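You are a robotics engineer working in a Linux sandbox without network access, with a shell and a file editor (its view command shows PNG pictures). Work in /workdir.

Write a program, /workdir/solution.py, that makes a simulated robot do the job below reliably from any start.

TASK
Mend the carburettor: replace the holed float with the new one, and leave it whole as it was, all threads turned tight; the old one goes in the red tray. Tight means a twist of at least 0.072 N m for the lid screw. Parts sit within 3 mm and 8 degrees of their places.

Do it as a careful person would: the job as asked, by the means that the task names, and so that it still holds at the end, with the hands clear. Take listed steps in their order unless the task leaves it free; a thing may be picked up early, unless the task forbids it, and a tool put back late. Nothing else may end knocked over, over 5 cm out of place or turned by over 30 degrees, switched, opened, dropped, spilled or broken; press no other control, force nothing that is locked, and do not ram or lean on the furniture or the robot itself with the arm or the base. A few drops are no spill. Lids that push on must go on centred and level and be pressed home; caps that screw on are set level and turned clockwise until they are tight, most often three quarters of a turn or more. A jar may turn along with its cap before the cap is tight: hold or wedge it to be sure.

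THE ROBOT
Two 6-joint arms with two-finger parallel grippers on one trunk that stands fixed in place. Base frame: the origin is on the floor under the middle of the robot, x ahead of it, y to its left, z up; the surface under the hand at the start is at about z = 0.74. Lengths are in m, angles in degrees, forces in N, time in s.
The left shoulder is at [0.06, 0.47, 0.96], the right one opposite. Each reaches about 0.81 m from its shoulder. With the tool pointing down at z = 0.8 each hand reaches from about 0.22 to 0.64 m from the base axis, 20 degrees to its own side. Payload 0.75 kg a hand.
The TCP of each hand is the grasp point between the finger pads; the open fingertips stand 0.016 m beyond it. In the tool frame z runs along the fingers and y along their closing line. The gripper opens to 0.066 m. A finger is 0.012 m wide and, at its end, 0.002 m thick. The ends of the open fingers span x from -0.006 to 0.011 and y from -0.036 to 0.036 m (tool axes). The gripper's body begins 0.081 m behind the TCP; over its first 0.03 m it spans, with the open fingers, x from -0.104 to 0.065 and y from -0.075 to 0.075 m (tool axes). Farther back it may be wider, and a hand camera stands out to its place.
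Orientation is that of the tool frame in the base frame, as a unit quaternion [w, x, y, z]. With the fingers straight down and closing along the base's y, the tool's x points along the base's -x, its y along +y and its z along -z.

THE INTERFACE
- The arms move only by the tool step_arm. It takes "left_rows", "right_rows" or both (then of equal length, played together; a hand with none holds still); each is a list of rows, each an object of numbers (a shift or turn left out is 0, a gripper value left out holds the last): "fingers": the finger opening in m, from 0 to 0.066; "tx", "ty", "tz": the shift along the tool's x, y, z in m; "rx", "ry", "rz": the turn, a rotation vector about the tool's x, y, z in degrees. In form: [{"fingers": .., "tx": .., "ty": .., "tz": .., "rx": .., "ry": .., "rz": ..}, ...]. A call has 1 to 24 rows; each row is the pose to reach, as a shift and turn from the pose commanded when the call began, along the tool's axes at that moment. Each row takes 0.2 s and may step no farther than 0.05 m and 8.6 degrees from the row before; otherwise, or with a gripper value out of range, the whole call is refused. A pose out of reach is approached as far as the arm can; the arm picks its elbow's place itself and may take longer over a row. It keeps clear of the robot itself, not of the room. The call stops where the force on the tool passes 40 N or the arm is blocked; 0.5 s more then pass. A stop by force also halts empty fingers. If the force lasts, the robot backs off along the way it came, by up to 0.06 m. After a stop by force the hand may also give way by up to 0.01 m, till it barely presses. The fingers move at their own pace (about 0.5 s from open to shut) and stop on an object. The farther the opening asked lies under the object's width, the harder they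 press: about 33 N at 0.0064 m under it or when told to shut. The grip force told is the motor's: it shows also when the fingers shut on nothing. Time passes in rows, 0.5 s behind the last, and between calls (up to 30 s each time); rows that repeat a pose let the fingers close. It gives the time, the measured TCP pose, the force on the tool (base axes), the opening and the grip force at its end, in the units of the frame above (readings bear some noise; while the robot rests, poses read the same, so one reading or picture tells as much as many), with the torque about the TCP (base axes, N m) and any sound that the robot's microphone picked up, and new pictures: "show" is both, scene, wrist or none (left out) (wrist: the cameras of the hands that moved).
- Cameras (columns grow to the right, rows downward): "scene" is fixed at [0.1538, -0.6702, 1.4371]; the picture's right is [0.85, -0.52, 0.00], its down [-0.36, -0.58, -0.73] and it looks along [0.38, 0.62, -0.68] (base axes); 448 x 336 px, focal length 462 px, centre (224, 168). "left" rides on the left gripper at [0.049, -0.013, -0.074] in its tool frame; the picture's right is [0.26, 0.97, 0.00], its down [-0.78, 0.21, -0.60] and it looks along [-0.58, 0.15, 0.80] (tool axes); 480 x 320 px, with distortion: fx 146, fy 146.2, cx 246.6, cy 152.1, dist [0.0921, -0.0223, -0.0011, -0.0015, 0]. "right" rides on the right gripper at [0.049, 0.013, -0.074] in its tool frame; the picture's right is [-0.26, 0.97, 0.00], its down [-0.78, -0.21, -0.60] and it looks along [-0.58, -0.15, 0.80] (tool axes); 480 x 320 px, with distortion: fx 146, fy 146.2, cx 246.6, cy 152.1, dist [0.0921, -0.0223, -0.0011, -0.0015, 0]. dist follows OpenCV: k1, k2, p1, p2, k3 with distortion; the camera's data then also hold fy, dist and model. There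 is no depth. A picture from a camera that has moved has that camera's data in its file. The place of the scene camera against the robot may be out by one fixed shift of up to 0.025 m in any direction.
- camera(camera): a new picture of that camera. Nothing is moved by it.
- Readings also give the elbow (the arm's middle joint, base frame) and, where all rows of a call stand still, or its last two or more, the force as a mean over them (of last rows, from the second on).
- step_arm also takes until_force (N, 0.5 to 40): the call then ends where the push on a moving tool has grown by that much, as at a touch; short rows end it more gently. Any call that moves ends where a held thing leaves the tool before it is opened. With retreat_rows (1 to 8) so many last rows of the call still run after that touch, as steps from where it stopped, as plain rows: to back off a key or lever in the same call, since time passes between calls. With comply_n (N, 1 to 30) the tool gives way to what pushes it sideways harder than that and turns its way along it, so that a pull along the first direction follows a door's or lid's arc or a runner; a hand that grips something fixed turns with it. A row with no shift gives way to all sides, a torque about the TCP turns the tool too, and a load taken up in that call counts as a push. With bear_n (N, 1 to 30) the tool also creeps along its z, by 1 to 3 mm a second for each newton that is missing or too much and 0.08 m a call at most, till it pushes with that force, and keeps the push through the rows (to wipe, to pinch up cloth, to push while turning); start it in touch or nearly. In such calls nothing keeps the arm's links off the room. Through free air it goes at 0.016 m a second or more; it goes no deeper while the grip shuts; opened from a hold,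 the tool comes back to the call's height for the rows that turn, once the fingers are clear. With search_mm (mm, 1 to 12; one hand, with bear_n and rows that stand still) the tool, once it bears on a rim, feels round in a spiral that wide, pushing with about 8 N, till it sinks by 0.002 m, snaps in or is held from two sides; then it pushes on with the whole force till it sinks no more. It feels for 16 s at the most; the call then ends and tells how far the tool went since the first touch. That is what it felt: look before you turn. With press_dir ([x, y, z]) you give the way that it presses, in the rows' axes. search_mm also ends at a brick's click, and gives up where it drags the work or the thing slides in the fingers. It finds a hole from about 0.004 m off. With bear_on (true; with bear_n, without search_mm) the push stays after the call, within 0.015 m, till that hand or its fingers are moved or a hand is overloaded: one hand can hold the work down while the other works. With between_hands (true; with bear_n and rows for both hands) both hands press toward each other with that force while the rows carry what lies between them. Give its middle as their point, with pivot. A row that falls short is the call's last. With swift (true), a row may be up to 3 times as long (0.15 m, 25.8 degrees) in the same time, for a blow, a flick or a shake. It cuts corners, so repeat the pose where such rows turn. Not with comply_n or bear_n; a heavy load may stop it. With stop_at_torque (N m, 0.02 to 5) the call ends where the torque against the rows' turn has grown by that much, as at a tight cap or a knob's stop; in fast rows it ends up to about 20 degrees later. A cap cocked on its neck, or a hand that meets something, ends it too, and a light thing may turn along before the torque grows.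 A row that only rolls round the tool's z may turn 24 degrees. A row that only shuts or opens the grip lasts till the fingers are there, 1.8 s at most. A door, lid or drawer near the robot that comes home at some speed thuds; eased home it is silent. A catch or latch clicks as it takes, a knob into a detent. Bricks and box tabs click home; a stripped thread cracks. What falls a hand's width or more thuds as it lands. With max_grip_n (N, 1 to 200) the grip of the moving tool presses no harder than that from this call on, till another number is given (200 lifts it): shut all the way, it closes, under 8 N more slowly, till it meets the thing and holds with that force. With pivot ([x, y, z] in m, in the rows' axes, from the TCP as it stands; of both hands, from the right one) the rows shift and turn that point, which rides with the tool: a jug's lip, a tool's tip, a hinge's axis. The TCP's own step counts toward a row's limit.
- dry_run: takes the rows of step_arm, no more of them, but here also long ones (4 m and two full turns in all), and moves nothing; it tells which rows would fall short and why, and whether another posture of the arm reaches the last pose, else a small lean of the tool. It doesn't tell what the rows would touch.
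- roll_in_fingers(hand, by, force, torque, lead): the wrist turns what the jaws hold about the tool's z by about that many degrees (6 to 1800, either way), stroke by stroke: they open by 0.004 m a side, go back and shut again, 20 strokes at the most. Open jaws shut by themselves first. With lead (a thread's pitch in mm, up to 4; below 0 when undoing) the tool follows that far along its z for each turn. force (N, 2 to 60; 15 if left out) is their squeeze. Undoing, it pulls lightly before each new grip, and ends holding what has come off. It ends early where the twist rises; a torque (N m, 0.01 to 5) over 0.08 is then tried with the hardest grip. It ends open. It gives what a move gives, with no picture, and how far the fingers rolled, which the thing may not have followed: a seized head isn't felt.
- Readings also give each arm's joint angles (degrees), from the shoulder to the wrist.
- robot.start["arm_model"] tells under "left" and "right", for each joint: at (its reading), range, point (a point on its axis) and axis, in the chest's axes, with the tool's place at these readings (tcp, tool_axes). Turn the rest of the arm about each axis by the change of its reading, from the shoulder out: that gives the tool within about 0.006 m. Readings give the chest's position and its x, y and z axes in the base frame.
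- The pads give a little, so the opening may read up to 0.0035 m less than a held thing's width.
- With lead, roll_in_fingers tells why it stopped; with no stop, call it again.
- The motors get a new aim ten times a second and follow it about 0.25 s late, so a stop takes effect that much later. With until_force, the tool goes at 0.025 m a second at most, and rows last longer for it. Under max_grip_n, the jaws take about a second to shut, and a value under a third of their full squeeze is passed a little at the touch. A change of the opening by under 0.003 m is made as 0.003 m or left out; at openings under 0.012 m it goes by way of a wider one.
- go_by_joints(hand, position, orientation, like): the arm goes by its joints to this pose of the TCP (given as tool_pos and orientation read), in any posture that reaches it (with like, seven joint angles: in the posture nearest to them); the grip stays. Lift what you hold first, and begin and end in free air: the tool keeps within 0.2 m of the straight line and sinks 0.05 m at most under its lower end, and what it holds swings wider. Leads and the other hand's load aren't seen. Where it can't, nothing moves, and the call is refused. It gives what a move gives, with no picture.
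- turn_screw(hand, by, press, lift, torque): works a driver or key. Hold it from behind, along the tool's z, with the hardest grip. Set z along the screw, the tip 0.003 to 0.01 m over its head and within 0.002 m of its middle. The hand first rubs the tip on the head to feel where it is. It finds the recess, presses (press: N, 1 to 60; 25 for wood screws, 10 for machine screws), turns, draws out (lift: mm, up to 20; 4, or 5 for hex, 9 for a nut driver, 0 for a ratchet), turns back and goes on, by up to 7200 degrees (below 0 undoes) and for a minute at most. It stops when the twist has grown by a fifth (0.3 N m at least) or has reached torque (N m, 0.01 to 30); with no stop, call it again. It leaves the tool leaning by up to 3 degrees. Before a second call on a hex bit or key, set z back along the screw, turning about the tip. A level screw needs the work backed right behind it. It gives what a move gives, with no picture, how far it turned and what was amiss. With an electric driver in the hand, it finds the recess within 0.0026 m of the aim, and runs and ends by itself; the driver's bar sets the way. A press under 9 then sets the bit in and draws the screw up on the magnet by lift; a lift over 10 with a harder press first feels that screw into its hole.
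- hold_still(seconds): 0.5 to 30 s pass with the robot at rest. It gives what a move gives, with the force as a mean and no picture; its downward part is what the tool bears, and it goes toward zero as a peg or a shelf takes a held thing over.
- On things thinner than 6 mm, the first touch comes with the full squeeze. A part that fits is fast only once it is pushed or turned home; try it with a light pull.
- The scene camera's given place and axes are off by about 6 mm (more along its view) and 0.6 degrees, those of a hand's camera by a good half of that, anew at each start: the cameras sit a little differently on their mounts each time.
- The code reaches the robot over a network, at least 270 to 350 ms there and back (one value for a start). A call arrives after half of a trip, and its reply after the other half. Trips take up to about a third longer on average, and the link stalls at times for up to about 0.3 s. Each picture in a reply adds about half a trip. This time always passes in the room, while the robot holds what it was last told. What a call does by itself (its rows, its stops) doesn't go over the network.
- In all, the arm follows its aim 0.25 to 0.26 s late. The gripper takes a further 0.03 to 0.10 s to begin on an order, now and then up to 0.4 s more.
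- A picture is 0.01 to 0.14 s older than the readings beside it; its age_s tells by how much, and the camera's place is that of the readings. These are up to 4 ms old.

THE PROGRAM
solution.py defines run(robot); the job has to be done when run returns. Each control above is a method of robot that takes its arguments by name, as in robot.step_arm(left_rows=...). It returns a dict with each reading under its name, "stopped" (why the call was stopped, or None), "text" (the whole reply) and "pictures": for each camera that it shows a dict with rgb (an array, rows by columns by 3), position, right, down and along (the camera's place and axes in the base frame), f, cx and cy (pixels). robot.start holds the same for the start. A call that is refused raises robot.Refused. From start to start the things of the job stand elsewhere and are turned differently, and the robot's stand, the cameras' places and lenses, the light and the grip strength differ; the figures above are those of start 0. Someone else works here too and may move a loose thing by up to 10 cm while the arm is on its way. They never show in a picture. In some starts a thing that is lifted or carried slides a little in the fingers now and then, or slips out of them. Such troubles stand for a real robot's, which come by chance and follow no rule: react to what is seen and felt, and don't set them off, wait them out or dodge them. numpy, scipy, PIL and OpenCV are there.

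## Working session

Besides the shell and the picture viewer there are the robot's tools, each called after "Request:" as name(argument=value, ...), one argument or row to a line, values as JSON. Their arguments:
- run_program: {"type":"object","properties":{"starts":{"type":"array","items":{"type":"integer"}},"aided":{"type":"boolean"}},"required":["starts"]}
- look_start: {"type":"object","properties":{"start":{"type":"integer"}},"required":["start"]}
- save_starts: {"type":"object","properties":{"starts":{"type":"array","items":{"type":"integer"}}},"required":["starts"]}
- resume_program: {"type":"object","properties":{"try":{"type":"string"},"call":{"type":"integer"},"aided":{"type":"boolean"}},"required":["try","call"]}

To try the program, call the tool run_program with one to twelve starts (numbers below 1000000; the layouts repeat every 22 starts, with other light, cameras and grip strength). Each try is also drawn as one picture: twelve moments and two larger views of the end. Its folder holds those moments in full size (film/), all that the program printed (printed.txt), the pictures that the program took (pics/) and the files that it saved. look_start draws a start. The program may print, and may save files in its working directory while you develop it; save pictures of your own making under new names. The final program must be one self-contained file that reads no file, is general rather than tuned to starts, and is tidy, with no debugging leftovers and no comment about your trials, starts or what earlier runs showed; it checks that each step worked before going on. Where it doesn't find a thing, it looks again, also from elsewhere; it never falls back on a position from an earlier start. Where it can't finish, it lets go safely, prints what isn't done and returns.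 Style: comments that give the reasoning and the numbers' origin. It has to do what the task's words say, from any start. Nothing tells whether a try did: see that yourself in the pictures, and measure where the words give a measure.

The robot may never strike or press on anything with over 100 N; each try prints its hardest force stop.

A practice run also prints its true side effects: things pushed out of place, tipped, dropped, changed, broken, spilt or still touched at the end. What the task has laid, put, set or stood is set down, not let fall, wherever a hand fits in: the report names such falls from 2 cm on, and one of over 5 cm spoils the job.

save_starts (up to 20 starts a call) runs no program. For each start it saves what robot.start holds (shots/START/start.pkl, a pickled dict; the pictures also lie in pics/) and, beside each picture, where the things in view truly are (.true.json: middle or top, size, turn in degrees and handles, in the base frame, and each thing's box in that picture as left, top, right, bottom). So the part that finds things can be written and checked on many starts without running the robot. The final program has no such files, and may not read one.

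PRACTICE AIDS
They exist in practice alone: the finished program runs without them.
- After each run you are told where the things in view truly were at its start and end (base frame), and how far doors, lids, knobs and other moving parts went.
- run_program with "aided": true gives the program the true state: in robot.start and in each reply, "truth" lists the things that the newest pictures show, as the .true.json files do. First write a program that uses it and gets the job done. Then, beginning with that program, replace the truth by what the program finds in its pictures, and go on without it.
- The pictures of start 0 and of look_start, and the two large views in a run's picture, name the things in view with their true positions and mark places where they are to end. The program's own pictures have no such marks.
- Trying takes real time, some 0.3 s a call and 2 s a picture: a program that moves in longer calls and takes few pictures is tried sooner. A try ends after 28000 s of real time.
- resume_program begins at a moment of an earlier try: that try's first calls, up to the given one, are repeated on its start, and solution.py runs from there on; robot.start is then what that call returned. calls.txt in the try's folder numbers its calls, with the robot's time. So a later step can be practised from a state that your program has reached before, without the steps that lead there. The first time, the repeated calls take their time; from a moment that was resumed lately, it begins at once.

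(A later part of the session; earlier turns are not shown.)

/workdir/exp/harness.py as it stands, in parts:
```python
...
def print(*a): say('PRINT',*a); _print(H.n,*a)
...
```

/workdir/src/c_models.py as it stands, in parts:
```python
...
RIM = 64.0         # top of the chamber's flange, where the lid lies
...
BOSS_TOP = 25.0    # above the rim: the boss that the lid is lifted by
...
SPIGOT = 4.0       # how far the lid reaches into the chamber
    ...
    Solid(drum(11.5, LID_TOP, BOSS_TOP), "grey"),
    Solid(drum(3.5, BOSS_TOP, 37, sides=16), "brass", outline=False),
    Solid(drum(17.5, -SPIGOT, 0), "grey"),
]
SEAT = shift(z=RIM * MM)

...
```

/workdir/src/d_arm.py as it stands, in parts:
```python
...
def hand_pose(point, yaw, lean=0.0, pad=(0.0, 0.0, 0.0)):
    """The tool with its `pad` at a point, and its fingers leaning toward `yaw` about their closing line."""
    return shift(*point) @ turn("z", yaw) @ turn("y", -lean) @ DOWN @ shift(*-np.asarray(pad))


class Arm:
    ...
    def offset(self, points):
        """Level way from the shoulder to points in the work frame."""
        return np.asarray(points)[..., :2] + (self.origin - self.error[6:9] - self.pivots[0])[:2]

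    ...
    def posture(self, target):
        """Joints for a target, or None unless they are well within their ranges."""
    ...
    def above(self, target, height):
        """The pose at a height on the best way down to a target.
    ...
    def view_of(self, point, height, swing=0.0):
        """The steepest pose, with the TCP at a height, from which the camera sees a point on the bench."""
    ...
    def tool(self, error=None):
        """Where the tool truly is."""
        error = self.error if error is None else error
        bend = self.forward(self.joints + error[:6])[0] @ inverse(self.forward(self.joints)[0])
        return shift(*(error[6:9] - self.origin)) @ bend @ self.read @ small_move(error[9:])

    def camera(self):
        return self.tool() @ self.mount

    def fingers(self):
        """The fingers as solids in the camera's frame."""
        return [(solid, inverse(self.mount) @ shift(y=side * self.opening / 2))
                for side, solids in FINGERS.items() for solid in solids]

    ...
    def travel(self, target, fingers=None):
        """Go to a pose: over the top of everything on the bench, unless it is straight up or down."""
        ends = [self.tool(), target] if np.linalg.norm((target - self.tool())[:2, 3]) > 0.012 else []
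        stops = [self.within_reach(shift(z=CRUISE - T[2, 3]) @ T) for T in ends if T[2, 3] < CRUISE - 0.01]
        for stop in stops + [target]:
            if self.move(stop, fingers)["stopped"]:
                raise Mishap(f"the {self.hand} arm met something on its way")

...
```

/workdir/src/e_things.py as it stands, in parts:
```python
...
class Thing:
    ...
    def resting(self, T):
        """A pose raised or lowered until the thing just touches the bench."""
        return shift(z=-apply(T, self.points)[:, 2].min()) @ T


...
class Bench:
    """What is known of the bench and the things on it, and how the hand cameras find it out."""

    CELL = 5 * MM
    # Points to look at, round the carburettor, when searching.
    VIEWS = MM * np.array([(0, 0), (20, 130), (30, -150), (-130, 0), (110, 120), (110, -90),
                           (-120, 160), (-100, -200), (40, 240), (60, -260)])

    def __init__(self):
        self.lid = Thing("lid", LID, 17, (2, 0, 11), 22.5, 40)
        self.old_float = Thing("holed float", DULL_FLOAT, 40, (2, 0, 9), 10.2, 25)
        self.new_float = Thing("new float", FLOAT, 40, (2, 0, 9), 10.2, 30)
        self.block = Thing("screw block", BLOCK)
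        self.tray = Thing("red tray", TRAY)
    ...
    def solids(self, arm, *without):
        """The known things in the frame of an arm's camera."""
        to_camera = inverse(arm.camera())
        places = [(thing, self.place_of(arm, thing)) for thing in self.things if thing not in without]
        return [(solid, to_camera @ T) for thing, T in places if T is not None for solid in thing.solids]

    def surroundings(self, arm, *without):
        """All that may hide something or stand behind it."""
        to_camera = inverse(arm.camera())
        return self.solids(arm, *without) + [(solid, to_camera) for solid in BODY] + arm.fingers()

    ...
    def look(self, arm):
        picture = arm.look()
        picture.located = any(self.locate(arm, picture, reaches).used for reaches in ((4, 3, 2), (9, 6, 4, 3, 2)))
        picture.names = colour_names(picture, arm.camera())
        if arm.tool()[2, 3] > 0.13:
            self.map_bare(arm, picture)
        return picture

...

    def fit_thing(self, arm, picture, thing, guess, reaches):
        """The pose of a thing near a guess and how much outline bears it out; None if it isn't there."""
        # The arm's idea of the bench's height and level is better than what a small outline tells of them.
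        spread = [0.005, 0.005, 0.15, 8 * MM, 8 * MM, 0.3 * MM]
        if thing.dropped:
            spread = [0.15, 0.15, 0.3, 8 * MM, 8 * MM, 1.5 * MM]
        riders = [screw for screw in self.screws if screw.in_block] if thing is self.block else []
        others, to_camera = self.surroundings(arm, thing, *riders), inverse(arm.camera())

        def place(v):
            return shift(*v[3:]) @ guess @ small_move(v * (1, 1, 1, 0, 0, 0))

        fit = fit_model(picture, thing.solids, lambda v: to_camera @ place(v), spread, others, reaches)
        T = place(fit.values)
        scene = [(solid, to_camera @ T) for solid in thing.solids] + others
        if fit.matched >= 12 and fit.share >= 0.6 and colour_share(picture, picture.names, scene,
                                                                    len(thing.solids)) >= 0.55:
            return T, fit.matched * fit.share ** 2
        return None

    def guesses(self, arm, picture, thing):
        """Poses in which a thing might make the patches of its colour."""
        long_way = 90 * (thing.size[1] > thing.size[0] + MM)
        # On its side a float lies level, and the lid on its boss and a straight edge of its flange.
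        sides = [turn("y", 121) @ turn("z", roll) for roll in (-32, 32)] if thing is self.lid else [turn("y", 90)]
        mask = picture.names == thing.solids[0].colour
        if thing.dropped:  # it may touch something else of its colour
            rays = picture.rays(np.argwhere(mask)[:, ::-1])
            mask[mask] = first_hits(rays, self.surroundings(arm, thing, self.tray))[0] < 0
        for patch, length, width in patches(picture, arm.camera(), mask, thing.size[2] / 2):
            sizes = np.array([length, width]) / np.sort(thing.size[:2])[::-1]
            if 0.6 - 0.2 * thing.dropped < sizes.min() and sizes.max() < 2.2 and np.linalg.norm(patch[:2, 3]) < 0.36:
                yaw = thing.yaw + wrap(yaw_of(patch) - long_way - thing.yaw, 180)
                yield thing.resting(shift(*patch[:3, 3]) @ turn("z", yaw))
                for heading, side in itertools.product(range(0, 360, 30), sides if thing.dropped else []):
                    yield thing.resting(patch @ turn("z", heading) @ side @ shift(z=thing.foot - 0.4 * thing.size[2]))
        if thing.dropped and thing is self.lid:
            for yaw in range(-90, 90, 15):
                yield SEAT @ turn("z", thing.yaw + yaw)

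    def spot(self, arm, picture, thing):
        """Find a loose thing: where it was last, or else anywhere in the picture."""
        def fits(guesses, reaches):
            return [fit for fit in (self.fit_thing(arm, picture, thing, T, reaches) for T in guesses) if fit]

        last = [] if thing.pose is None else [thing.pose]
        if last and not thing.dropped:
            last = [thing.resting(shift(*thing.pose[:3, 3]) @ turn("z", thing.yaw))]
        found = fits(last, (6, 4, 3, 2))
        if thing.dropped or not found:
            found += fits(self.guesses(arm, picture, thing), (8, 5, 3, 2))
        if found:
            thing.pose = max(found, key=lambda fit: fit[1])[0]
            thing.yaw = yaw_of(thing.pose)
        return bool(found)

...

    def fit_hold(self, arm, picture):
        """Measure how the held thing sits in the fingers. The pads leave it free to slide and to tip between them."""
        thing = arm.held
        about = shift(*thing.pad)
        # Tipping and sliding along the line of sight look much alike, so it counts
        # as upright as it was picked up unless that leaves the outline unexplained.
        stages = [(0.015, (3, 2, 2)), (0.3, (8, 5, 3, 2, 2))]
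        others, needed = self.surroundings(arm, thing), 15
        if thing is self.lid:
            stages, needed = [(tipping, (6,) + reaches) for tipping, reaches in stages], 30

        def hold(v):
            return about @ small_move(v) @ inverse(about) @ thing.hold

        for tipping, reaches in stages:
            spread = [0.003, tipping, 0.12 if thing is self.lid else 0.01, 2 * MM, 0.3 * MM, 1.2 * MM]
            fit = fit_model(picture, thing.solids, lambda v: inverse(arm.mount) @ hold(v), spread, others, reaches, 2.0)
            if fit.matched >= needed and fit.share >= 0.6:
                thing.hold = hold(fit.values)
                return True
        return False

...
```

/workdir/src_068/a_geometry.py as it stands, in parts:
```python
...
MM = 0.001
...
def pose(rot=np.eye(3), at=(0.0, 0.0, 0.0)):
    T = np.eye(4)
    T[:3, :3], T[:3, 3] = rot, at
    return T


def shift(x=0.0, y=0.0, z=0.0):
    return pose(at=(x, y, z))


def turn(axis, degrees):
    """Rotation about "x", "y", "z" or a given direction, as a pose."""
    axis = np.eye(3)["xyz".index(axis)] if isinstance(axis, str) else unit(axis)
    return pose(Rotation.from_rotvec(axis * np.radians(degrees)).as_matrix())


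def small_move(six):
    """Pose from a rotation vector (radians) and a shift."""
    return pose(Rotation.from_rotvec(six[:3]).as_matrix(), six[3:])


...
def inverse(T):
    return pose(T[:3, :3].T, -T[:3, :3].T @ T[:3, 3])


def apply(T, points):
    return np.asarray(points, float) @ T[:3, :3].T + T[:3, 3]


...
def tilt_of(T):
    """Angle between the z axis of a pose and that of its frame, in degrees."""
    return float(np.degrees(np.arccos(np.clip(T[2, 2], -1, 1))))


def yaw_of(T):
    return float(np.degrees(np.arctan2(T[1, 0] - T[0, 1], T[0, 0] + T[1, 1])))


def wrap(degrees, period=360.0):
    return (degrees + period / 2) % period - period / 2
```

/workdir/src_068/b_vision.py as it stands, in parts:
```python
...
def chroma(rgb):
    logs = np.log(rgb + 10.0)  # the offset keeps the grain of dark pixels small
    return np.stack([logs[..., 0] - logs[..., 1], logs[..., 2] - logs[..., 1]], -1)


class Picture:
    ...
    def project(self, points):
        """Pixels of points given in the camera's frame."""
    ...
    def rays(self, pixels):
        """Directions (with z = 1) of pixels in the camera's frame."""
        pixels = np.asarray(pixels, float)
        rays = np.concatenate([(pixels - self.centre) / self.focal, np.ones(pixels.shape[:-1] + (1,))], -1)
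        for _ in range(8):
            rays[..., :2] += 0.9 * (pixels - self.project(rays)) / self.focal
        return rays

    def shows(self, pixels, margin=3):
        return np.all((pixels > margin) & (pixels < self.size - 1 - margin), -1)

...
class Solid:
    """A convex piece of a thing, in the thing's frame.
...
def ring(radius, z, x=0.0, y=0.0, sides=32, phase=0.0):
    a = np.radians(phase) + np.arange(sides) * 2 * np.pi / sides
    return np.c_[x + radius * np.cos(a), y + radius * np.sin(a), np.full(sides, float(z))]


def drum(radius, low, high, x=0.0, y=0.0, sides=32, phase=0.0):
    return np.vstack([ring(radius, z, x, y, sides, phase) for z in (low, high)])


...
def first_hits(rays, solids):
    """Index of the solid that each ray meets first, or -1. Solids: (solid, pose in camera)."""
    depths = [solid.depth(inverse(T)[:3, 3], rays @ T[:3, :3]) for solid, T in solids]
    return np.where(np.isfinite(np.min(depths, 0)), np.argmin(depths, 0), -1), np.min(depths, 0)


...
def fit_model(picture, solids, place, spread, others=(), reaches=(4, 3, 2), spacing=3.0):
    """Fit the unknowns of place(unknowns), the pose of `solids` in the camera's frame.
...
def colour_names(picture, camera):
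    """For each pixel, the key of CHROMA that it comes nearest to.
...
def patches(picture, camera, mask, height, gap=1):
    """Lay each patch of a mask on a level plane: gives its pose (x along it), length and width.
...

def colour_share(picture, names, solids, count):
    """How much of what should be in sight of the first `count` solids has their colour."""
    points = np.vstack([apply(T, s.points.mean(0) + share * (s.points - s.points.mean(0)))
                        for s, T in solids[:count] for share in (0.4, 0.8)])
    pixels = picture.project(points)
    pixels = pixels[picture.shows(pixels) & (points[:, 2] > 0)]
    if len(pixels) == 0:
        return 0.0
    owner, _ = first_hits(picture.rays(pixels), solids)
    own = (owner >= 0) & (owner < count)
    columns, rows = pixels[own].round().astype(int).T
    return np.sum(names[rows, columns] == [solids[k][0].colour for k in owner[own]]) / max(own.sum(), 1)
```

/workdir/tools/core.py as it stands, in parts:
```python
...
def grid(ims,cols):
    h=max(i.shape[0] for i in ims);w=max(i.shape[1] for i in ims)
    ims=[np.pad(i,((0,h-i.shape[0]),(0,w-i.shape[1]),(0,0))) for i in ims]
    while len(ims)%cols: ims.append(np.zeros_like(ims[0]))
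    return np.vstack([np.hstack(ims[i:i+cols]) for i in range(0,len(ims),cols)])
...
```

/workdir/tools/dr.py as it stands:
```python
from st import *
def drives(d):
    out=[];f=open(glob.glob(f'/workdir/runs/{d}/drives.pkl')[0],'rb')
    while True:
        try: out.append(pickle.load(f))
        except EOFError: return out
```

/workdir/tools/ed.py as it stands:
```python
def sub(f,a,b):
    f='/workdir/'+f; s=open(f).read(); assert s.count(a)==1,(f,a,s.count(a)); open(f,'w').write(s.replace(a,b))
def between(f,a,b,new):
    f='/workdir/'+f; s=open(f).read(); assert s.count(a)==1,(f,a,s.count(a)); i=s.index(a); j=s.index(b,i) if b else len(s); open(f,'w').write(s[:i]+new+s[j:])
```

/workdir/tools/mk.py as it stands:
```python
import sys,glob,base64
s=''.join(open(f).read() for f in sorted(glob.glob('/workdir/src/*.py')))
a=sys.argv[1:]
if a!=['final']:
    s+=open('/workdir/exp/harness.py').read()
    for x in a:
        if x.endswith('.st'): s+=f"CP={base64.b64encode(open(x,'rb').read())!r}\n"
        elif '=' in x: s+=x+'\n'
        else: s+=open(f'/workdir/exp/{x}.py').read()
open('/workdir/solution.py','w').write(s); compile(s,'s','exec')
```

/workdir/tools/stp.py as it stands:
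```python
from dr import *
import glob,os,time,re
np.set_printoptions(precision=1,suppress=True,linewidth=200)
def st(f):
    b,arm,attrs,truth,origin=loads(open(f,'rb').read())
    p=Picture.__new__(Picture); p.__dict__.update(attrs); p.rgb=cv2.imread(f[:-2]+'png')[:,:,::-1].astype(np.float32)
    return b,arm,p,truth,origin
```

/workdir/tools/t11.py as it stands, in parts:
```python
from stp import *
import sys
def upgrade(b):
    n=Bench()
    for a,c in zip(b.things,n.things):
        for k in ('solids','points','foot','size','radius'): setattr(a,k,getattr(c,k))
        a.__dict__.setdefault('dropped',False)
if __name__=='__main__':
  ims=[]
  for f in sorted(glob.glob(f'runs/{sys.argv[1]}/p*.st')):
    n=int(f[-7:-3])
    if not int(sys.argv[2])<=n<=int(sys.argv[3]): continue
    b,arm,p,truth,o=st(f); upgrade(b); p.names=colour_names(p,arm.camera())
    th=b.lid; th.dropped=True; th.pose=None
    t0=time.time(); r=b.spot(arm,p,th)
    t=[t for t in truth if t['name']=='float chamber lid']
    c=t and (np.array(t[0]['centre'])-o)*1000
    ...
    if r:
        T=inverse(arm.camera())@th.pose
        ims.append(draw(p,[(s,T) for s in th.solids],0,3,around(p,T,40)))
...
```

View /workdir/view/a.png

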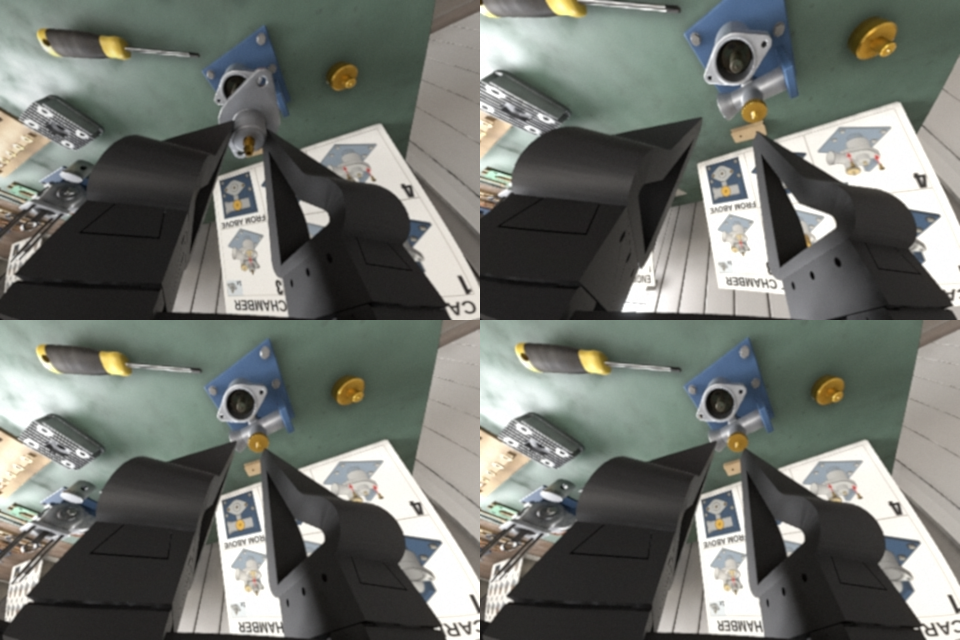

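```bash
cd /workdir && cat > tools/t12.py <<'E'
from stp import *
R={0:[],1:[]}
for f in sorted(glob.glob('runs/068*/p*.st')+glob.glob('runs/05[56]*/p*.st')):
    b,arm,p,truth,o=st(f)
    t=[t for t in truth if t['name']=='float chamber lid']
    if o is None or arm.tool()[2,3]<.11 or arm.held: continue
    on=int(b.lid.seated) if not t else int(np.linalg.norm(np.array(t[0]['centre'])-o-(0,0,.081))<.005)
    pts=np.vstack([ring(r,RIM) for r in (21,6,11,15)])*MM
    q=apply(inverse(arm.camera()),pts); px=p.project(q)
    if not p.shows(px).all() or q[:,2].min()<.02 or (first_hits(p.rays(px),arm.fingers())[0]>=0).mean()>.1: continue
    if np.linalg.norm(arm.tool()[:2,3])>.08: continue
    names=colour_names(p,arm.camera()); c,r=px.round().astype(int).T
    L=p.rgb.mean(2)[r,c]
    R[on].append((((L[32:]>.5*np.median(L[:32]))&(names[r,c][32:]=='grey')).mean(),f[5:]))
for k in R:
    v=sorted(R[k]); print(k,len(v),np.percentile([x[0]*100 for x in v],[0,1,5,50,95,99,100]),v[:2] if k else v[-2:])
E
./py tools/t12.py
```

```text
0 44 [ 0.   0.   0.   0.5 50.4 56.2 59.4] [(np.float64(0.5208333333333334), '056_start10/p0322.st'), (np.float64(0.59375), '068_start32/p0307.st')]
1 173 [ 74.   75.5  82.9  85.4  93.1  99.3 100. ] [(np.float64(0.7395833333333334), '055_start19/p0122.st'), (np.float64(0.7395833333333334), '055_start2/p0038.st')]
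```

```bash
cd /workdir && cat > /tmp/e5.py <<'E'
from ed import *
sub('src/e_things.py','''        if found:
            thing.pose = max(found''','''        if thing is self.lid and not self.chamber_covered(arm, picture):
            found = [fit for fit in found if fit[0][2, 3] < RIM * MM / 2]  # the open chamber has the lid's outline
        if found:
            thing.pose = max(found''')
sub('src/e_things.py','''    def spot(self, arm, picture, thing):''','''    def chamber_covered(self, arm, picture):
        """Whether the chamber's mouth shows as grey and bright as the flange round it."""
        points = MM * np.array([ring(radius, RIM) for radius in (21, 15, 11, 6)])
        pixels = np.clip(picture.project(apply(inverse(arm.camera()), points)), 0, picture.size - 1)
        columns, rows = np.moveaxis(pixels.round().astype(int), -1, 0)
        light, grey = picture.rgb[rows, columns].mean(2), picture.names[rows, columns] == "grey"
        return np.mean(grey[1:] & (light[1:] > np.median(light[0]) / 2)) > 0.45

    def spot(self, arm, picture, thing):''')
E
./py /tmp/e5.py; python tools/mk.py runs/068_start2/cp03_214.st N0=214 'WHAT="lid"' LOST=0 SEED=1 ND=12 'RAD=(.004,.022)' 'CENTRE=(0,0,.064)' LEAN=5 drop
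```

```text
(no output)
```

Request:
resume_program(
  try="068_start2",
  call=214,
  aided=true,
)

```text
start 2: the program crashed; ended at 737 s after 81 calls; force stops 0; side effects: cb lid is still touched; picture: runs/074_start2/film.png
truly, at the start (base frame, m): new float middle [0.559, 0.199, 0.766], turned 70.0 degrees; float chamber lid middle [0.483, 0.06, 0.821], turned -90.0 degrees; red tray top [0.344, 0.134, 0.744], turned 107.0 degrees; cross screwdriver middle [0.376, -0.065, 0.755], turned 58.0 degrees; red tray middle [0.344, 0.134, 0.751], turned -73.0 degrees; finned head middle [0.398, -0.3, 0.755], turned -90.0 degrees
truly, at the end (base frame, m): new float middle [0.559, 0.199, 0.766], turned 70.0 degrees; float chamber lid middle [0.389, -0.223, 0.787], turned 88.0 degrees; lid screw middle [0.358, 0.02, 0.748], turned -145.0 degrees; holed float middle [0.483, 0.062, 0.795], turned -90.0 degrees; red tray top [0.344, 0.134, 0.744], turned 107.0 degrees; finned head middle [0.398, -0.302, 0.755], turned -88.0 degrees; cross screwdriver middle [0.377, -0.066, 0.755], turned 52.0 degrees; head nut middle [0.326, -0.41, 0.754], turned -90.0 degrees; new barrel middle [0.556, -0.315, 0.778], turned -90.0 degrees; new piston middle [0.483, -0.425, 0.762], turned -90.0 degrees; head nut middle [0.326, -0.457, 0.754], turned -90.0 degrees; black plug cap middle [0.568, -0.425, 0.761], turned -90.0 degrees; small parts board middle [0.353, -0.535, 0.751], turned -90.0 degrees; screw block middle [0.638, 0.016, 0.746], turned -97.0 degrees; red tray middle [0.344, 0.134, 0.751], turned -73.0 degrees
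229 fell [(array([-65., -25.,  21.]), 1)]
281 Trying again: the lid has been moved.
Traceback (most recent call last):
  File "solution.py", line 1978, in run
    a.travel(a.within_reach(a.leant(job.holding_at(a,T,job.hand_yaw(a,th,T)),LEAN)))
    ~~~~~~~~^^^^^^^^^^^^^^^^^^^^^^^^^^^^^^^^^^^^^^^^^^^^^^^^^^^^^^^^^^^^^^^^^^^^^^^^
  File "solution.py", line 817, in travel
    if self.move(stop, fingers)["stopped"]:
       ~~~~~~~~~^^^^^^^^^^^^^^^
  File "solution.py", line 1922, in move
    r=_move(arm,T,fingers,pace,touching)
  File "solution.py", line 803, in move
    reply = self.drive(path, np.vstack([leads[:1], leads]), fingers)
  File "solution.py", line 1947, in drive
    r=_drive(arm,path,leads,fingers,**k)
  File "solution.py", line 772, in drive
    return self.play(rows, **options)
           ~~~~~~~~~^^^^^^^^^^^^^^^^^
  File "solution.py", line 740, in play
    reply = self.robot.step_arm(**{self.hand + "_rows": rows}, **options)
  File "solution.py", line 1815, in f
    H.n+=1; r=v(**a); H.time=r.get('time',H.time); H.reply=r
              ~^^^^^
Refused: row 1 steps farther than a row can; nothing moved
```

```bash
cd /workdir && grep -v "look [lr]" runs/074_start2/log.txt | cut -c1-150 | uniq -f2 -c | head -60; ./py - <<'E'
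from stp import *
fs=sorted(glob.glob('runs/074_start2/p*.png')); print([f[-8:-4] for f in fs])
cv2.imwrite('view/a.png',grid([cv2.imread(f) for f in (fs[3],fs[6],fs[-4],fs[-1])],2))
E
```

```text
      1  214      0  ===== drop 0
      1  214      0  > pick left lid 6
      1  222    553   grip 0.0228 22.6 [ 0.4 -1.9 93.3] yaw -90 lean 6.1 [ 3.2  0.  12. ]
      1  229    567  PRINT fell [(array([-65., -25.,  21.]), 1)]
      1  229    567  ===== drop 1
      1  229    567  > search left lid
      3  231    570   spot False lid
      1  237    588   spot True lid est [-60.9 -28.4  14. ] y-76 t121 ERR [ 4.1 -3.4 -7. ] true y81 t1
      1  237    588  > stand_up lid
      1  240    596   spot True lid est [-60.7 -28.7  10.9] y-101 t134 ERR [  4.3  -3.7 -10.1] true y81 t1
      1  247    617   free [  5. 185.   4.]
      1  250    623   free [-70. 190.   4.]
      1  252    625   free [-180.  -65.    4.]
      1  254    630   free [-120.  195.    4.]
      1  256    635   free [-185. -100.    4.]
      1  258    639   free [-180.  -40.    4.]
      1  260    642   free [  5. 160.   4.]
      1  262    647   free [ -40. -195.    4.]
      1  264    652   free [ -50. -155.    4.]
      1  266    654   free [-110. -250.    4.]
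      1  271    669   down to z 16.7 off [ 2.6 -4.6 12.5] fz 6.0 elbow 51
      1  271    669   lowered 10.5
      1  273    675   down to z 71.3 off [ 0.9 -1.2  1.5] fz -3.7 elbow 65
      1  273    675  > search left lid
      1  276    682   spot True lid est [-137.6 -174.9   13.7] y-5 t122 ERR [-34.6  99.1  -7.3] true y89 t0
      1  276    682  > stand_up lid
      1  276    682   > park left
      1  281    699   spot True lid est [-101.6 -277.1   20. ] y-0 t6 ERR [ 1.4 -3.1 -1. ] true y89 t0
      1  281    699  PRINT Trying again: the lid has been moved.
      1  281    699  > free_hand
      1  283    708  > search right lid
      1  285    711   spot True lid est [-100.2 -274.6   19.8] y-0 t5 ERR [ 2.8 -0.6 -1.2] true y89 t0
      1  285    711  > pick right lid 28
      1  287    717   spot True lid est [-104.2 -274.8   20. ] y-1 t1 ERR [-1.2 -0.8 -1. ] true y89 t0
      1  289    724   spot True lid est [-104.6 -275.6   17.8] y-1 t1 ERR [-1.6 -1.6 -3.2] true y89 t0
      1  292    733   grip 0.0231 22.9 [-111.8 -279.4   28.5] yaw 39 lean 27.0 [-2.3  0.  13.2]
['0217', '0219', '0229', '0231', '0233', '0235', '0237', '0240', '0244', '0250', '0252', '0254', '0256', '0258', '0260', '0262', '0264', '0266', '0268', '0276', '0281', '0285', '0287', '0289']
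```

View /workdir/view/a.png

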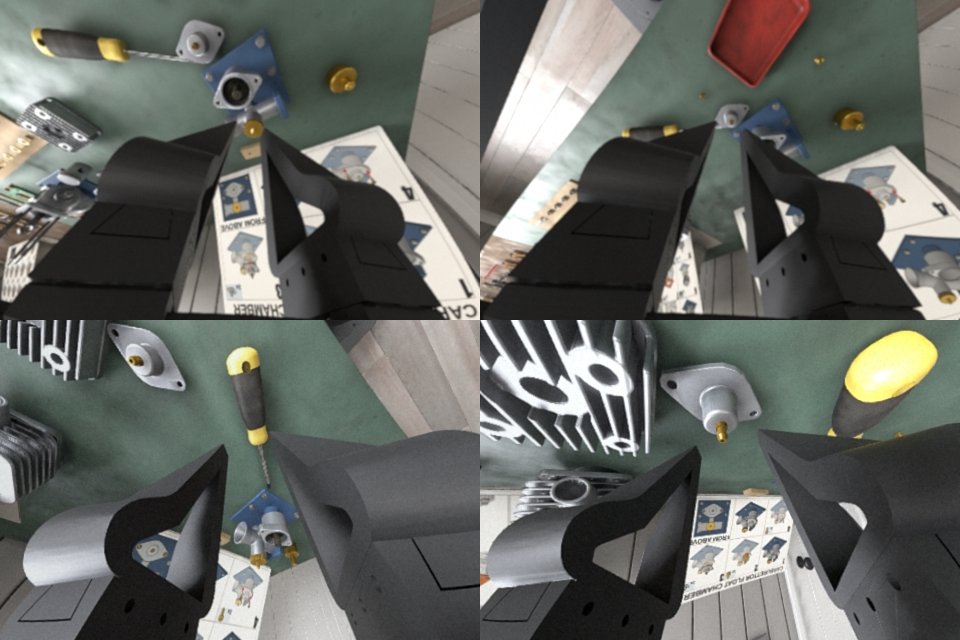

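```bash
cd /workdir && ./py - <<'E'
from stp import *
for d in drives('074_start2')[-4:]:
    print(d['n'],d['j'],d['lead'],d['path'][-1],d['gone'],d['droop'],d['stop'],len(d['path']))
E
```

```text
290 [  41.    18.2  131.4 -126.8    3.8  128. ] [ 0.2  1.   0.  -7.6  0.8  7.7] [ -0.8   2.1  -0.6 -19.5  -0.   19.1] [ -0.6   1.8  -0.1 -14.7  -0.8  14.3] [ 0.2  0.2  0.7 -8.7 -0.4  8.5] None 5
291 [  40.4   20.   131.3 -141.5    3.   142.3] [-0.4  1.2 -0.8 -4.6  0.8  4.8] [ -1.    3.6  -2.6 -37.4  -1.4  37.3] [-0.9  3.1 -2.1 -2.8 -2.5  2.9] [  0.1   0.    0.7 -13.   -0.3  12.9] None 8
293 [  39.5   23.1  129.  -144.2    0.3  145.2] [  -0.3    1.2   -0.9 -146.2    0.7  146.2] [  0.   -8.1  -0.3 -35.   -8.3  35.1] [ -2.4  -4.7   1.  -14.1  -2.3  12.8] [  0.1   0.    1.  -63.4  -0.2  63.2] None 13
294 [  37.1   18.4  130.  -158.3   -2.   158. ] [   1.3   -2.3   -1.4 -196.7   -2.5  197.4] [  0.  -17.3  -5.1 -20.7 -22.1  20.9] [ 0.   0.   0.  -0.9  0.2  0.8] [   1.    -2.1    0.8 -148.1   -0.1  148.7] None 8
```

```bash
cd /workdir && ./py - <<'E'
from stp import *
for d in sorted(glob.glob('runs/05[56]*')+glob.glob('runs/068*')):
    D=drives(d[5:]); m=min(D,key=lambda x:x['j'][4]); L=open(d+'/log.txt').read()
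    print(d[5:],m['n'],m['j'][[2,3,4]],m['held'],re.findall(r'pick (.)\w+ \w*? ?(?:float|lid) (\d+)',L))
b,arm,p,t,o=st('runs/068_start5/'+sorted(os.listdir('runs/068_start5'))[-3])
for lean in (0,10,20,30,38):
    row=[]
    for r in (.4,.45,.5,.55,.6,.65,.7):
        pt=np.r_[-arm.offset((0,0))+r*np.array([.7071,.7071]),.04]; j=arm.posture(hand_pose(pt,45,lean,(0,0,.009))); row.append(np.nan if j is None else j[4])
    print(lean,np.array(row))
E
```

```text
Traceback (most recent call last):
  File "<stdin>", line 3, in <module>
FileNotFoundError: [Errno 2] No such file or directory: 'runs/055_start1/log.txt'
```

```bash
cd /workdir && ./py - <<'E'
from stp import *
for d in sorted(glob.glob('runs/056*')+glob.glob('runs/068*')):
    D=drives(d[5:]); m=min(D,key=lambda x:x['j'][4]); L=open(d+'/log.txt').read()
    print(d[5:],m['n'],m['j'][[2,3,4]],m['held'],re.findall(r'pick (.)\w+ \w*? ?(?:float|lid) (\d+)',L))
b,arm,p,t,o=st('runs/068_start5/p0207.st')
for lean in (0,10,20,30,38):
    row=[]
    for r in (.4,.45,.5,.55,.6,.65,.7):
        pt=np.r_[-arm.offset((0,0))+r*np.array([.7071,.7071]),.04]; j=arm.posture(hand_pose(pt,45,lean,(0,0,.009))); row.append(np.nan if j is None else j[4])
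    print(lean,np.array(row))
E
```

```text
056_start10 387 [93.4 -2.3 47.8] None [('r', '0'), ('r', '0'), ('l', '6'), ('r', '0'), ('r', '0'), ('r', '0')]
056_start11 222 [87.8 -2.9 38.5] holed float [('r', '0'), ('r', '18'), ('r', '0'), ('r', '0')]
056_start13 219 [87.1 -2.8 39.6] holed float [('r', '0'), ('r', '18'), ('r', '0'), ('r', '0')]
056_start14 196 [100.8   2.   46.5] left screw [('r', '0'), ('r', '0'), ('l', '0'), ('r', '0'), ('r', '0'), ('r', '0'), ('r', '0')]
056_start16 273 [86.2 -3.9 32.8] new float [('r', '0'), ('r', '0'), ('l', '22'), ('r', '0'), ('r', '0')]
056_start3 294 [72.6 -0.2 49.4] None [('r', '0'), ('r', '14'), ('l', '12'), ('r', '0')]
056_start5 294 [79.   3.8 47.1] new float [('r', '0'), ('r', '0'), ('r', '14'), ('r', '0')]
056_start8 332 [84.9 -0.3 32.6] None [('r', '0'), ('r', '0'), ('r', '24'), ('r', '0'), ('r', '0')]
068_start2 107 [96.3  2.3 43.3] right screw [('l', '6')]
068_start29 267 [96.2 -6.2 19.5] new float [('r', '0'), ('r', '8'), ('l', '28'), ('r', '0'), ('r', '0')]
068_start3 215 [79.8 -3.7 41.9] None [('r', '0'), ('r', '16'), ('l', '14'), ('l', '16'), ('r', '0')]
068_start32 354 [97.4 -5.1 45.2] None [('r', '0'), ('r', '0'), ('l', '8'), ('r', '0'), ('r', '0')]
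068_start36 185 [107.   -2.6  43.9] left screw [('r', '0'), ('r', '0'), ('l', '0'), ('r', '0'), ('r', '0')]
068_start41 285 [48.6 -2.1 51. ] None [('l', '8')]
068_start5 251 [98.9  0.2 46.2] None [('r', '0'), ('r', '0'), ('r', '14'), ('r', '0')]
068_start8 250 [85.8  0.3 31.1] None [('r', '0'), ('r', '0'), ('r', '24'), ('r', '0')]
0 [45.1 51.5 58.9 68.4  nan  nan  nan]
10 [30.5 36.3 43.  50.8 61.3  nan  nan]
20 [15.  20.7 26.9 34.  42.5 54.5  nan]
30 [-1.5  4.3 10.5 17.2 24.8 34.3  nan]
38 [-15.5  -9.4  -3.    3.7  11.   19.7  31.2]
```

```bash
cd /workdir && cat > /tmp/e6.py <<'E'
from ed import *
T='src/e_things.py'
between(T,'''    def fit_thing(self''','''    def fit_hold(self''','''    def fit_thing(self, arm, picture, thing, guess, reaches):
        """The pose of a thing near a guess and how much outline bears it out; None if it isn't there."""
        # The arm's idea of the bench's height and level is better than what a small outline tells of them.
        spread, needed, share = [0.005, 0.005, 0.15, 8 * MM, 8 * MM, 0.3 * MM], 12, 0.6
        if thing.dropped:  # with more freedom, wrong poses fit more easily
            spread, needed, share = [0.1, 0.1, 0.3, 5 * MM, 5 * MM, 1.5 * MM], 18, 0.7
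        riders = [screw for screw in self.screws if screw.in_block] if thing is self.block else []
        others, to_camera = self.surroundings(arm, thing, *riders), inverse(arm.camera())

        def place(v):
            return shift(*v[3:]) @ guess @ small_move(v * (1, 1, 1, 0, 0, 0))

        fit = fit_model(picture, thing.solids, lambda v: to_camera @ place(v), spread, others, reaches)
        scene = [(solid, to_camera @ place(fit.values)) for solid in thing.solids] + others
        if fit.matched >= needed and fit.share >= share and colour_share(picture, scene, len(thing.solids)) >= 0.55:
            return place(fit.values), fit.matched * fit.share ** 2
        return None

    def guesses(self, arm, picture, thing):
        """Poses in which a thing might make the patches of its colour."""
        long_way = 90 * (thing.size[1] > thing.size[0] + MM)
        mask = picture.names == thing.solids[0].colour
        for patch, length, width in patches(picture, arm.camera(), mask, thing.size[2] / 2):
            sizes = np.array([length, width]) / np.sort(thing.size[:2])[::-1]
            if 0.6 < sizes.min() and sizes.max() < 2.2 and np.linalg.norm(patch[:2, 3]) < self.EXTENT:
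                yaw = thing.yaw + wrap(yaw_of(patch) - long_way - thing.yaw, 180)
                yield thing.resting(shift(*patch[:3, 3]) @ turn("z", yaw))
                for heading in range(0, 360, 30) if thing.dropped else []:
                    yield thing.resting(patch @ turn("z", heading) @ turn("y", 90) @ shift(z=-0.4 * thing.size[2]))

    def dropped_lid_guesses(self, arm, picture):
        """The poses of the lid that best cover the grey round a speck of brass, which may be its nipple.

        Much on the bench is grey, and the lid may lie right against it.
        """
        # On its side the lid rests on its boss and a straight edge of its flange.
        upright = [turn("z", self.lid.yaw + yaw) for yaw in range(-90, 90, 15)]
        lying = [turn("z", heading) @ turn("y", 121) @ turn("z", roll)
                 for heading in range(0, 360, 15) for roll in (-32, 0, 32)]
        poses = [self.lid.resting(T) for T in upright + lying]
        poses = np.array(poses + [SEAT @ T for T in upright if self.chamber_covered(arm, picture)])
        nipples, camera = poses[:, :3] @ np.r_[NIPPLE.points.mean(0), 1], arm.camera()
        light = picture.rgb.mean(2)
        grey = (picture.names == "grey") & (light > 0.7 * np.median(light[picture.names == "bench"]))
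        found = []
        for ray in picture.rays(brass_specks(picture, grey)) @ camera[:3, :3].T:
            for T, nipple in zip(poses, nipples):
                T = shift(*camera[:3, 3] + ray * (nipple[2] - camera[2, 3]) / ray[2] - nipple) @ T
                if ray[2] < 0 and np.linalg.norm(T[:2, 3]) < (self.EXTENT if T[2, 3] < 0.04 else 0.03):
                    found.append((2 * grey[cover(picture, LID, inverse(camera) @ T)].mean() - 1, T))
        return [T for _, T in sorted(found, key=lambda guess: -guess[0])[:12]]

    def chamber_covered(self, arm, picture):
        """Whether the chamber's mouth shows as grey and bright as the flange round it."""
        points = MM * np.array([ring(radius, RIM) for radius in (21, 15, 11, 6)])
        pixels = np.clip(picture.project(apply(inverse(arm.camera()), points)), 0, picture.size - 1)
        columns, rows = np.moveaxis(pixels.round().astype(int), -1, 0)
        light, grey = picture.rgb[rows, columns].mean(2), picture.names[rows, columns] == "grey"
        return np.mean(grey[1:] & (light[1:] > np.median(light[0]) / 2)) > 0.45

    def spot(self, arm, picture, thing):
        """Find a loose thing: where it was last, or else anywhere in the picture."""
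        def fits(guesses, reaches):
            return [fit for fit in (self.fit_thing(arm, picture, thing, T, reaches) for T in guesses) if fit]

        found = []
        if thing.pose is not None and not thing.dropped:
            found = fits([thing.resting(shift(*thing.pose[:3, 3]) @ turn("z", thing.yaw))], (6, 4, 3, 2))
        if thing is self.lid and thing.dropped:
            found = fits(self.dropped_lid_guesses(arm, picture), (6, 4, 3, 2))
        elif not found:
            found = fits(self.guesses(arm, picture, thing), (8, 5, 3, 2))
        if found:
            thing.pose = max(found, key=lambda fit: fit[1])[0]
            thing.yaw = yaw_of(thing.pose)
        return bool(found)

    def search(self, arm, thing):
        """Look round the bench for a thing, beginning where it was last; returns whether it was found."""
        def seen_at(point, height):
            arm.travel(arm.view_of(point, height), fingers=None if arm.held else 0.02)
            return self.spot(arm, self.look(arm), thing)

        last = [] if thing.pose is None else [thing.pose[:2, 3]]
        for point in last + list(self.VIEWS):
            # Which way up a thing lies is sure only from close above.
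            if seen_at(point, 0.2) and (not thing.dropped or seen_at(thing.pose[:2, 3], 0.15)):
                return True
        thing.pose = None
        return False

''')
sub(T,'''    CELL = 5 * MM
''','''    CELL = 5 * MM
    EXTENT = 0.36  # things farther from the carburettor belong to another job
''')
sub('src/b_vision.py','def colour_share(picture, names, solids, count):','''def brass_specks(picture, ground):
    """Pixels of the small spots that are most plainly yellower than what is round them, where that is partly `ground`."""
    yellow = chroma(picture.rgb) @ np.float32([1, -1])
    speck = cv2.GaussianBlur(yellow, (0, 0), 1.5) - cv2.GaussianBlur(yellow, (0, 0), 5)
    peaks = (speck == cv2.dilate(speck, np.ones((9, 9)))) & (cv2.blur(np.float32(ground), (31, 31)) > 0.1)
    pixels = np.argwhere(peaks & (speck > 0.06))
    return pixels[np.argsort(-speck[tuple(pixels.T)])[:25], ::-1]


def cover(picture, solids, T):
    """Mask of the pixels that solids cover at a pose in the camera's frame."""
    mask = np.zeros(picture.rgb.shape[:2], np.uint8)
    for solid in solids:
        cv2.fillConvexPoly(mask, cv2.convexHull(np.int32(picture.project(apply(T, solid.points)).round())), 1)
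    return mask > 0


def colour_share(picture, solids, count):''')
sub('src/b_vision.py','np.sum(names[rows, columns] ==','np.sum(picture.names[rows, columns] ==')
sub('src/c_models.py','''LID = [
''','''NIPPLE = Solid(drum(3.5, BOSS_TOP, 37, sides=16), "brass", outline=False)
LID = [
''')
sub('src/c_models.py','''    Solid(drum(3.5, BOSS_TOP, 37, sides=16), "brass", outline=False),
    Solid(drum(17.5, -SPIGOT, 0), "grey"),
''','''    Solid(drum(17.5, -SPIGOT, 0), "grey"),
    NIPPLE,
''')
E
./py /tmp/e6.py; cat > tools/t13.py <<'E'
from t11 import *
import warnings; warnings.simplefilter('ignore')
from multiprocessing import Pool
def one(f):
    b,arm,p,truth,o=st(f); upgrade(b)
    if o is None or arm.held or arm.tool()[2,3]<ZMIN or int(f[-7:-3])<20: return
    p.names=colour_names(p,arm.camera())
    th=b.lid; th.dropped=True; th.pose=None; th.seated=False
    t=[t for t in truth if t['name']=='float chamber lid']
    vis=False; c=None
    if t:
        c=np.array(t[0]['centre'])-o; q=apply(inverse(arm.camera()),c+np.array([(0,0,0),(.025,0,0),(-.025,0,0),(0,.025,0),(0,-.025,0),(0,0,.02)])); px=p.project(q)
        vis=bool(p.shows(px,5).all() and q[0,2]>0 and np.linalg.norm(q[0])<.33 and (first_hits(p.rays(px),arm.fingers())[0]<0).all())
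    t0=time.time(); r=b.spot(arm,p,th); dt=time.time()-t0
    e=None if not(r and t) else (apply(th.pose,(0,0,.017))-c)*1000
    ok=e is not None and np.linalg.norm(e)<8 and abs(tilt_of(th.pose)-t[0]['tilt'])<20
    return f[5:-3],vis,r,ok,e,None if not t else ((c*1000).round(),t[0]['tilt']),r and (apply(th.pose,(0,0,.017))*1000,round(tilt_of(th.pose))),dt
ZMIN=.0
if __name__=='__main__':
    fs=[f for f in sorted(glob.glob('runs/068_start2/p*.st')+glob.glob('runs/068_start41/p*.st')) if int(f[-7:-3])>225]+sorted(glob.glob('runs/07[2-9]*/p*.st'))
    fs+=sorted(glob.glob('runs/056*/p*.st')+glob.glob('runs/068*/p*.st'))[::9]
    R=[r for r in Pool(2).map(one,fs) if r]
    for r in R:
        if r[1] and not r[2] or r[2] and not r[3]: print(r[0],'vis' if r[1] else '',r[5],r[6])
    print(len(R),'visible',sum(r[1] for r in R),'found ok',sum(r[1] and r[3] for r in R),'wrong',sum(r[2] and not r[3] for r in R),'time',np.mean([r[-1] for r in R]),'rms',np.sqrt(np.mean([r[4]**2 for r in R if r[3] and r[1]],0)))
E
time ./py tools/t13.py 2>&1 | sed 's/array//g; s/  */ /g'
```

```text
068_start2/p0232 vis (([ 3., -115., 14.]), 121) False
068_start2/p0242 vis (([ 3., -115., 14.]), 121) False
068_start2/p0254 vis (([ 3., -115., 14.]), 121) False
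068_start2/p0256 vis (([ 3., -115., 14.]), 121) False
068_start2/p0268 vis (([ 3., -115., 14.]), 121) False
068_start41/p0235 vis (([ 0., 0., 81.]), 0) False
068_start41/p0237 vis (([ 0., 0., 81.]), 0) False
068_start41/p0246 vis (([ 0., 0., 81.]), 0) False
068_start41/p0280 vis (([ 0., 0., 81.]), 0) False
072_start2/p0217 vis (([ 0., 0., 81.]), 0) False
072_start2/p0219 vis (([ 0., 0., 81.]), 0) False
072_start2/p0228 vis (([ 0., 0., 81.]), 0) False
072_start2/p0230 vis (([ 0., 0., 81.]), 0) False
072_start2/p0232 vis (([ 0., 0., 81.]), 0) False
074_start2/p0217 vis (([ 0., 0., 81.]), 0) False
074_start2/p0219 vis (([ 0., 0., 81.]), 0) False
074_start2/p0231 vis (([-65., -25., 21.]), 1) False
074_start2/p0233 vis (([-65., -25., 21.]), 1) False
074_start2/p0240 vis (([-65., -25., 21.]), 1) False
074_start2/p0244 vis (([-65., -25., 21.]), 1) False
074_start2/p0276 vis (([-103., -274., 21.]), 0) False
074_start2/p0281 vis (([-103., -274., 21.]), 0) False
074_start2/p0289 vis (([-103., -274., 21.]), 0) False
056_start10/p0712 vis (([ 0., 0., 81.]), 0) False
056_start11/p0195 vis (([ 0., 1., 81.]), 0) False
056_start11/p0447 vis (([ 0., 0., 81.]), 0) False
056_start13/p0286 vis (([ 0., 0., 81.]), 0) False
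056_start14/p0120 vis (([ 0., 0., 81.]), 0) False
056_start14/p0338 vis (([ 0., 0., 81.]), 0) False
056_start16/p0102 vis (([ 0., 0., 81.]), 0) False
056_start3/p0213 vis (([ 0., 0., 81.]), 0) False
056_start3/p0372 vis (([-120., 6., 21.]), 0) False
056_start3/p0800 vis (([ 0., 0., 81.]), 0) False
056_start5/p0149 vis (([ 0., 0., 81.]), 0) False
056_start5/p0321 vis (([ 0., 0., 81.]), 0) False
056_start5/p0644 vis (([ 0., 0., 81.]), 0) False
056_start8/p0609 vis (([ 0., 0., 81.]), 0) False
068_start2/p0040 vis (([ 0., 0., 81.]), 0) False
068_start2/p0232 vis (([ 3., -115., 14.]), 121) False
068_start29/p0199 vis (([ 0., 0., 81.]), 0) False
068_start29/p0252 vis (([ -33., -124., 21.]), 0) False
068_start3/p0192 vis (([ 0., 1., 81.]), 0) False
068_start3/p0283 vis (([-118., 6., 21.]), 0) False
068_start32/p0253 vis (([ 0., 1., 81.]), 0) False
068_start36/p0505 vis (([ 0., 0., 81.]), 0) False
068_start5/p0424 vis (([ 0., 0., 81.]), 0) False
068_start8/p0139 vis (([ 0., 0., 81.]), 0) False
146 visible 51 found ok 4 wrong 0 time 0.36359932161357306 rms [0.8 0.7 0.2]
real	0m31.119s
user	0m57.386s
sys	0m0.734s
```

```bash
cd /workdir && cat > tools/t14.py <<'E'
from t11 import *
ims=[]
for f in sys.argv[1:]:
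    b,arm,p,truth,o=st(f'runs/{f}.st'); upgrade(b); p.names=colour_names(p,arm.camera())
    th=b.lid; th.dropped=True; th.pose=None; th.seated=False
    light=p.rgb.mean(2); grey=(p.names=='grey')&(light>.7*np.median(light[p.names=='bench']))
    im=np.ascontiguousarray(p.rgb[:,:,::-1]).astype(np.uint8); im[grey]=im[grey]//2+np.uint8([120,0,120])
    for q in brass_specks(p,grey): cv2.circle(im,tuple(map(int,q)),4,(0,255,255),1)
    G=b.dropped_lid_guesses(arm,p)
    for T in G:
        cs,_=cv2.findContours(cover(p,LID,inverse(arm.camera())@T).astype(np.uint8),0,1); cv2.drawContours(im,cs,-1,(0,0,255),1)
    ims.append(im)
cv2.imwrite('view/a.png',grid(ims,2))
E
./py tools/t14.py 068_start2/p0254 074_start2/p0231 072_start2/p0230 074_start2/p0281 2>&1 | tail -3
```

```text
(no output)
```

View /workdir/view/a.png

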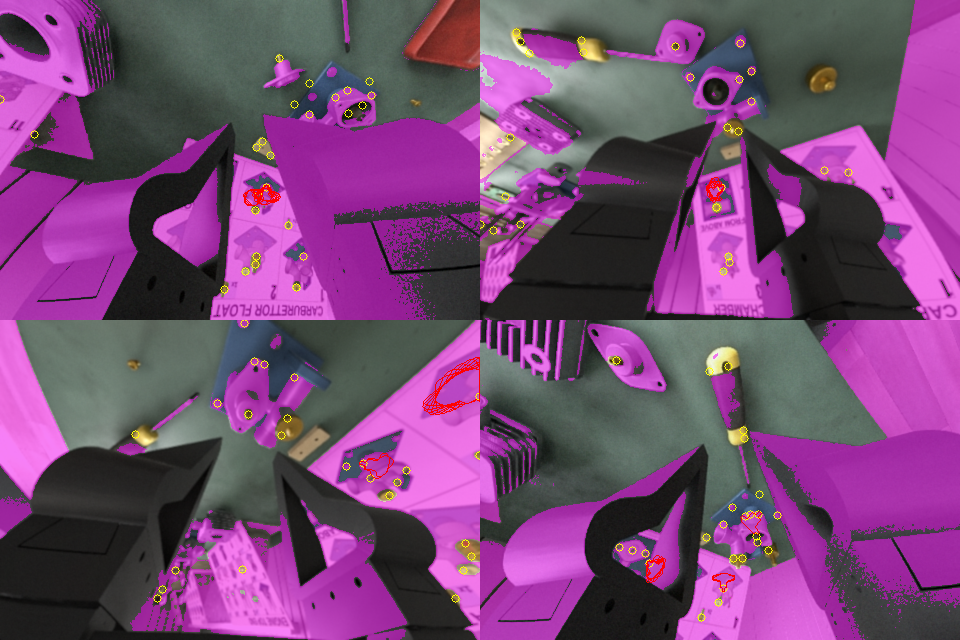

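```bash
cd /workdir && cat > /tmp/e7.py <<'E'
from ed import *
T='src/e_things.py'
between(T,'''        found = []
        for ray in''','''    def chamber_covered''','''        best = []
        for ray in picture.rays(brass_specks(picture, grey)) @ camera[:3, :3].T:
            guesses = []
            for T, nipple in zip(poses, nipples):
                T = shift(*camera[:3, 3] + ray * (nipple[2] - camera[2, 3]) / ray[2] - nipple) @ T
                if ray[2] < 0 and np.linalg.norm(T[:2, 3]) < (self.EXTENT if T[2, 3] < 0.04 else 0.025):
                    guesses.append((shape_score(picture, grey, LID[:-1], inverse(camera) @ T), T))
            best += sorted(guesses, key=lambda guess: -guess[0])[:3]
            best += sorted(guesses, key=lambda guess: -guess[0] - (guess[1][2, 3] > 0.04))[:1]
        return [T for _, T in sorted(best, key=lambda guess: -guess[0])[:16]]

''')
V='src/b_vision.py'
between(V,'def cover(','def colour_share','''def shape_score(picture, mask, solids, T):
    """How well solids at a pose in the camera's frame lie on a mask, with little of it round them."""
    hulls = [cv2.convexHull(np.int32(picture.project(apply(T, solid.points)).round())) for solid in solids]
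    zones = np.zeros(mask.shape, np.uint8)
    cv2.polylines(zones, hulls, True, 1, thickness=7)
    for hull in hulls:
        cv2.fillConvexPoly(zones, hull, 2)
    outside, inside = (mask[zones == zone].sum() / max((zones == zone).sum(), 1) for zone in (1, 2))
    return inside - 0.7 * outside


''')
sub(V,'''    yellow = chroma(picture.rgb) @ np.float32([1, -1])
''','''    yellow = chroma(cv2.GaussianBlur(picture.rgb, (0, 0), 0.7)) @ np.float32([1, -1])
    yellow = np.maximum(yellow, np.median(yellow))  # or else grey would count as yellow against blue
''')
E
./py /tmp/e7.py; time ./py tools/t13.py 2>&1 | sed 's/array//g; s/  */ /g'
```

```text
068_start2/p0254 vis (([ 3., -115., 14.]), 121) False
068_start41/p0280 vis (([ 0., 0., 81.]), 0) False
146 visible 51 found ok 49 wrong 0 time 0.5676535400625777 rms [1. 1.2 0.7]
real	0m48.308s
user	1m27.105s
sys	0m0.959s
```

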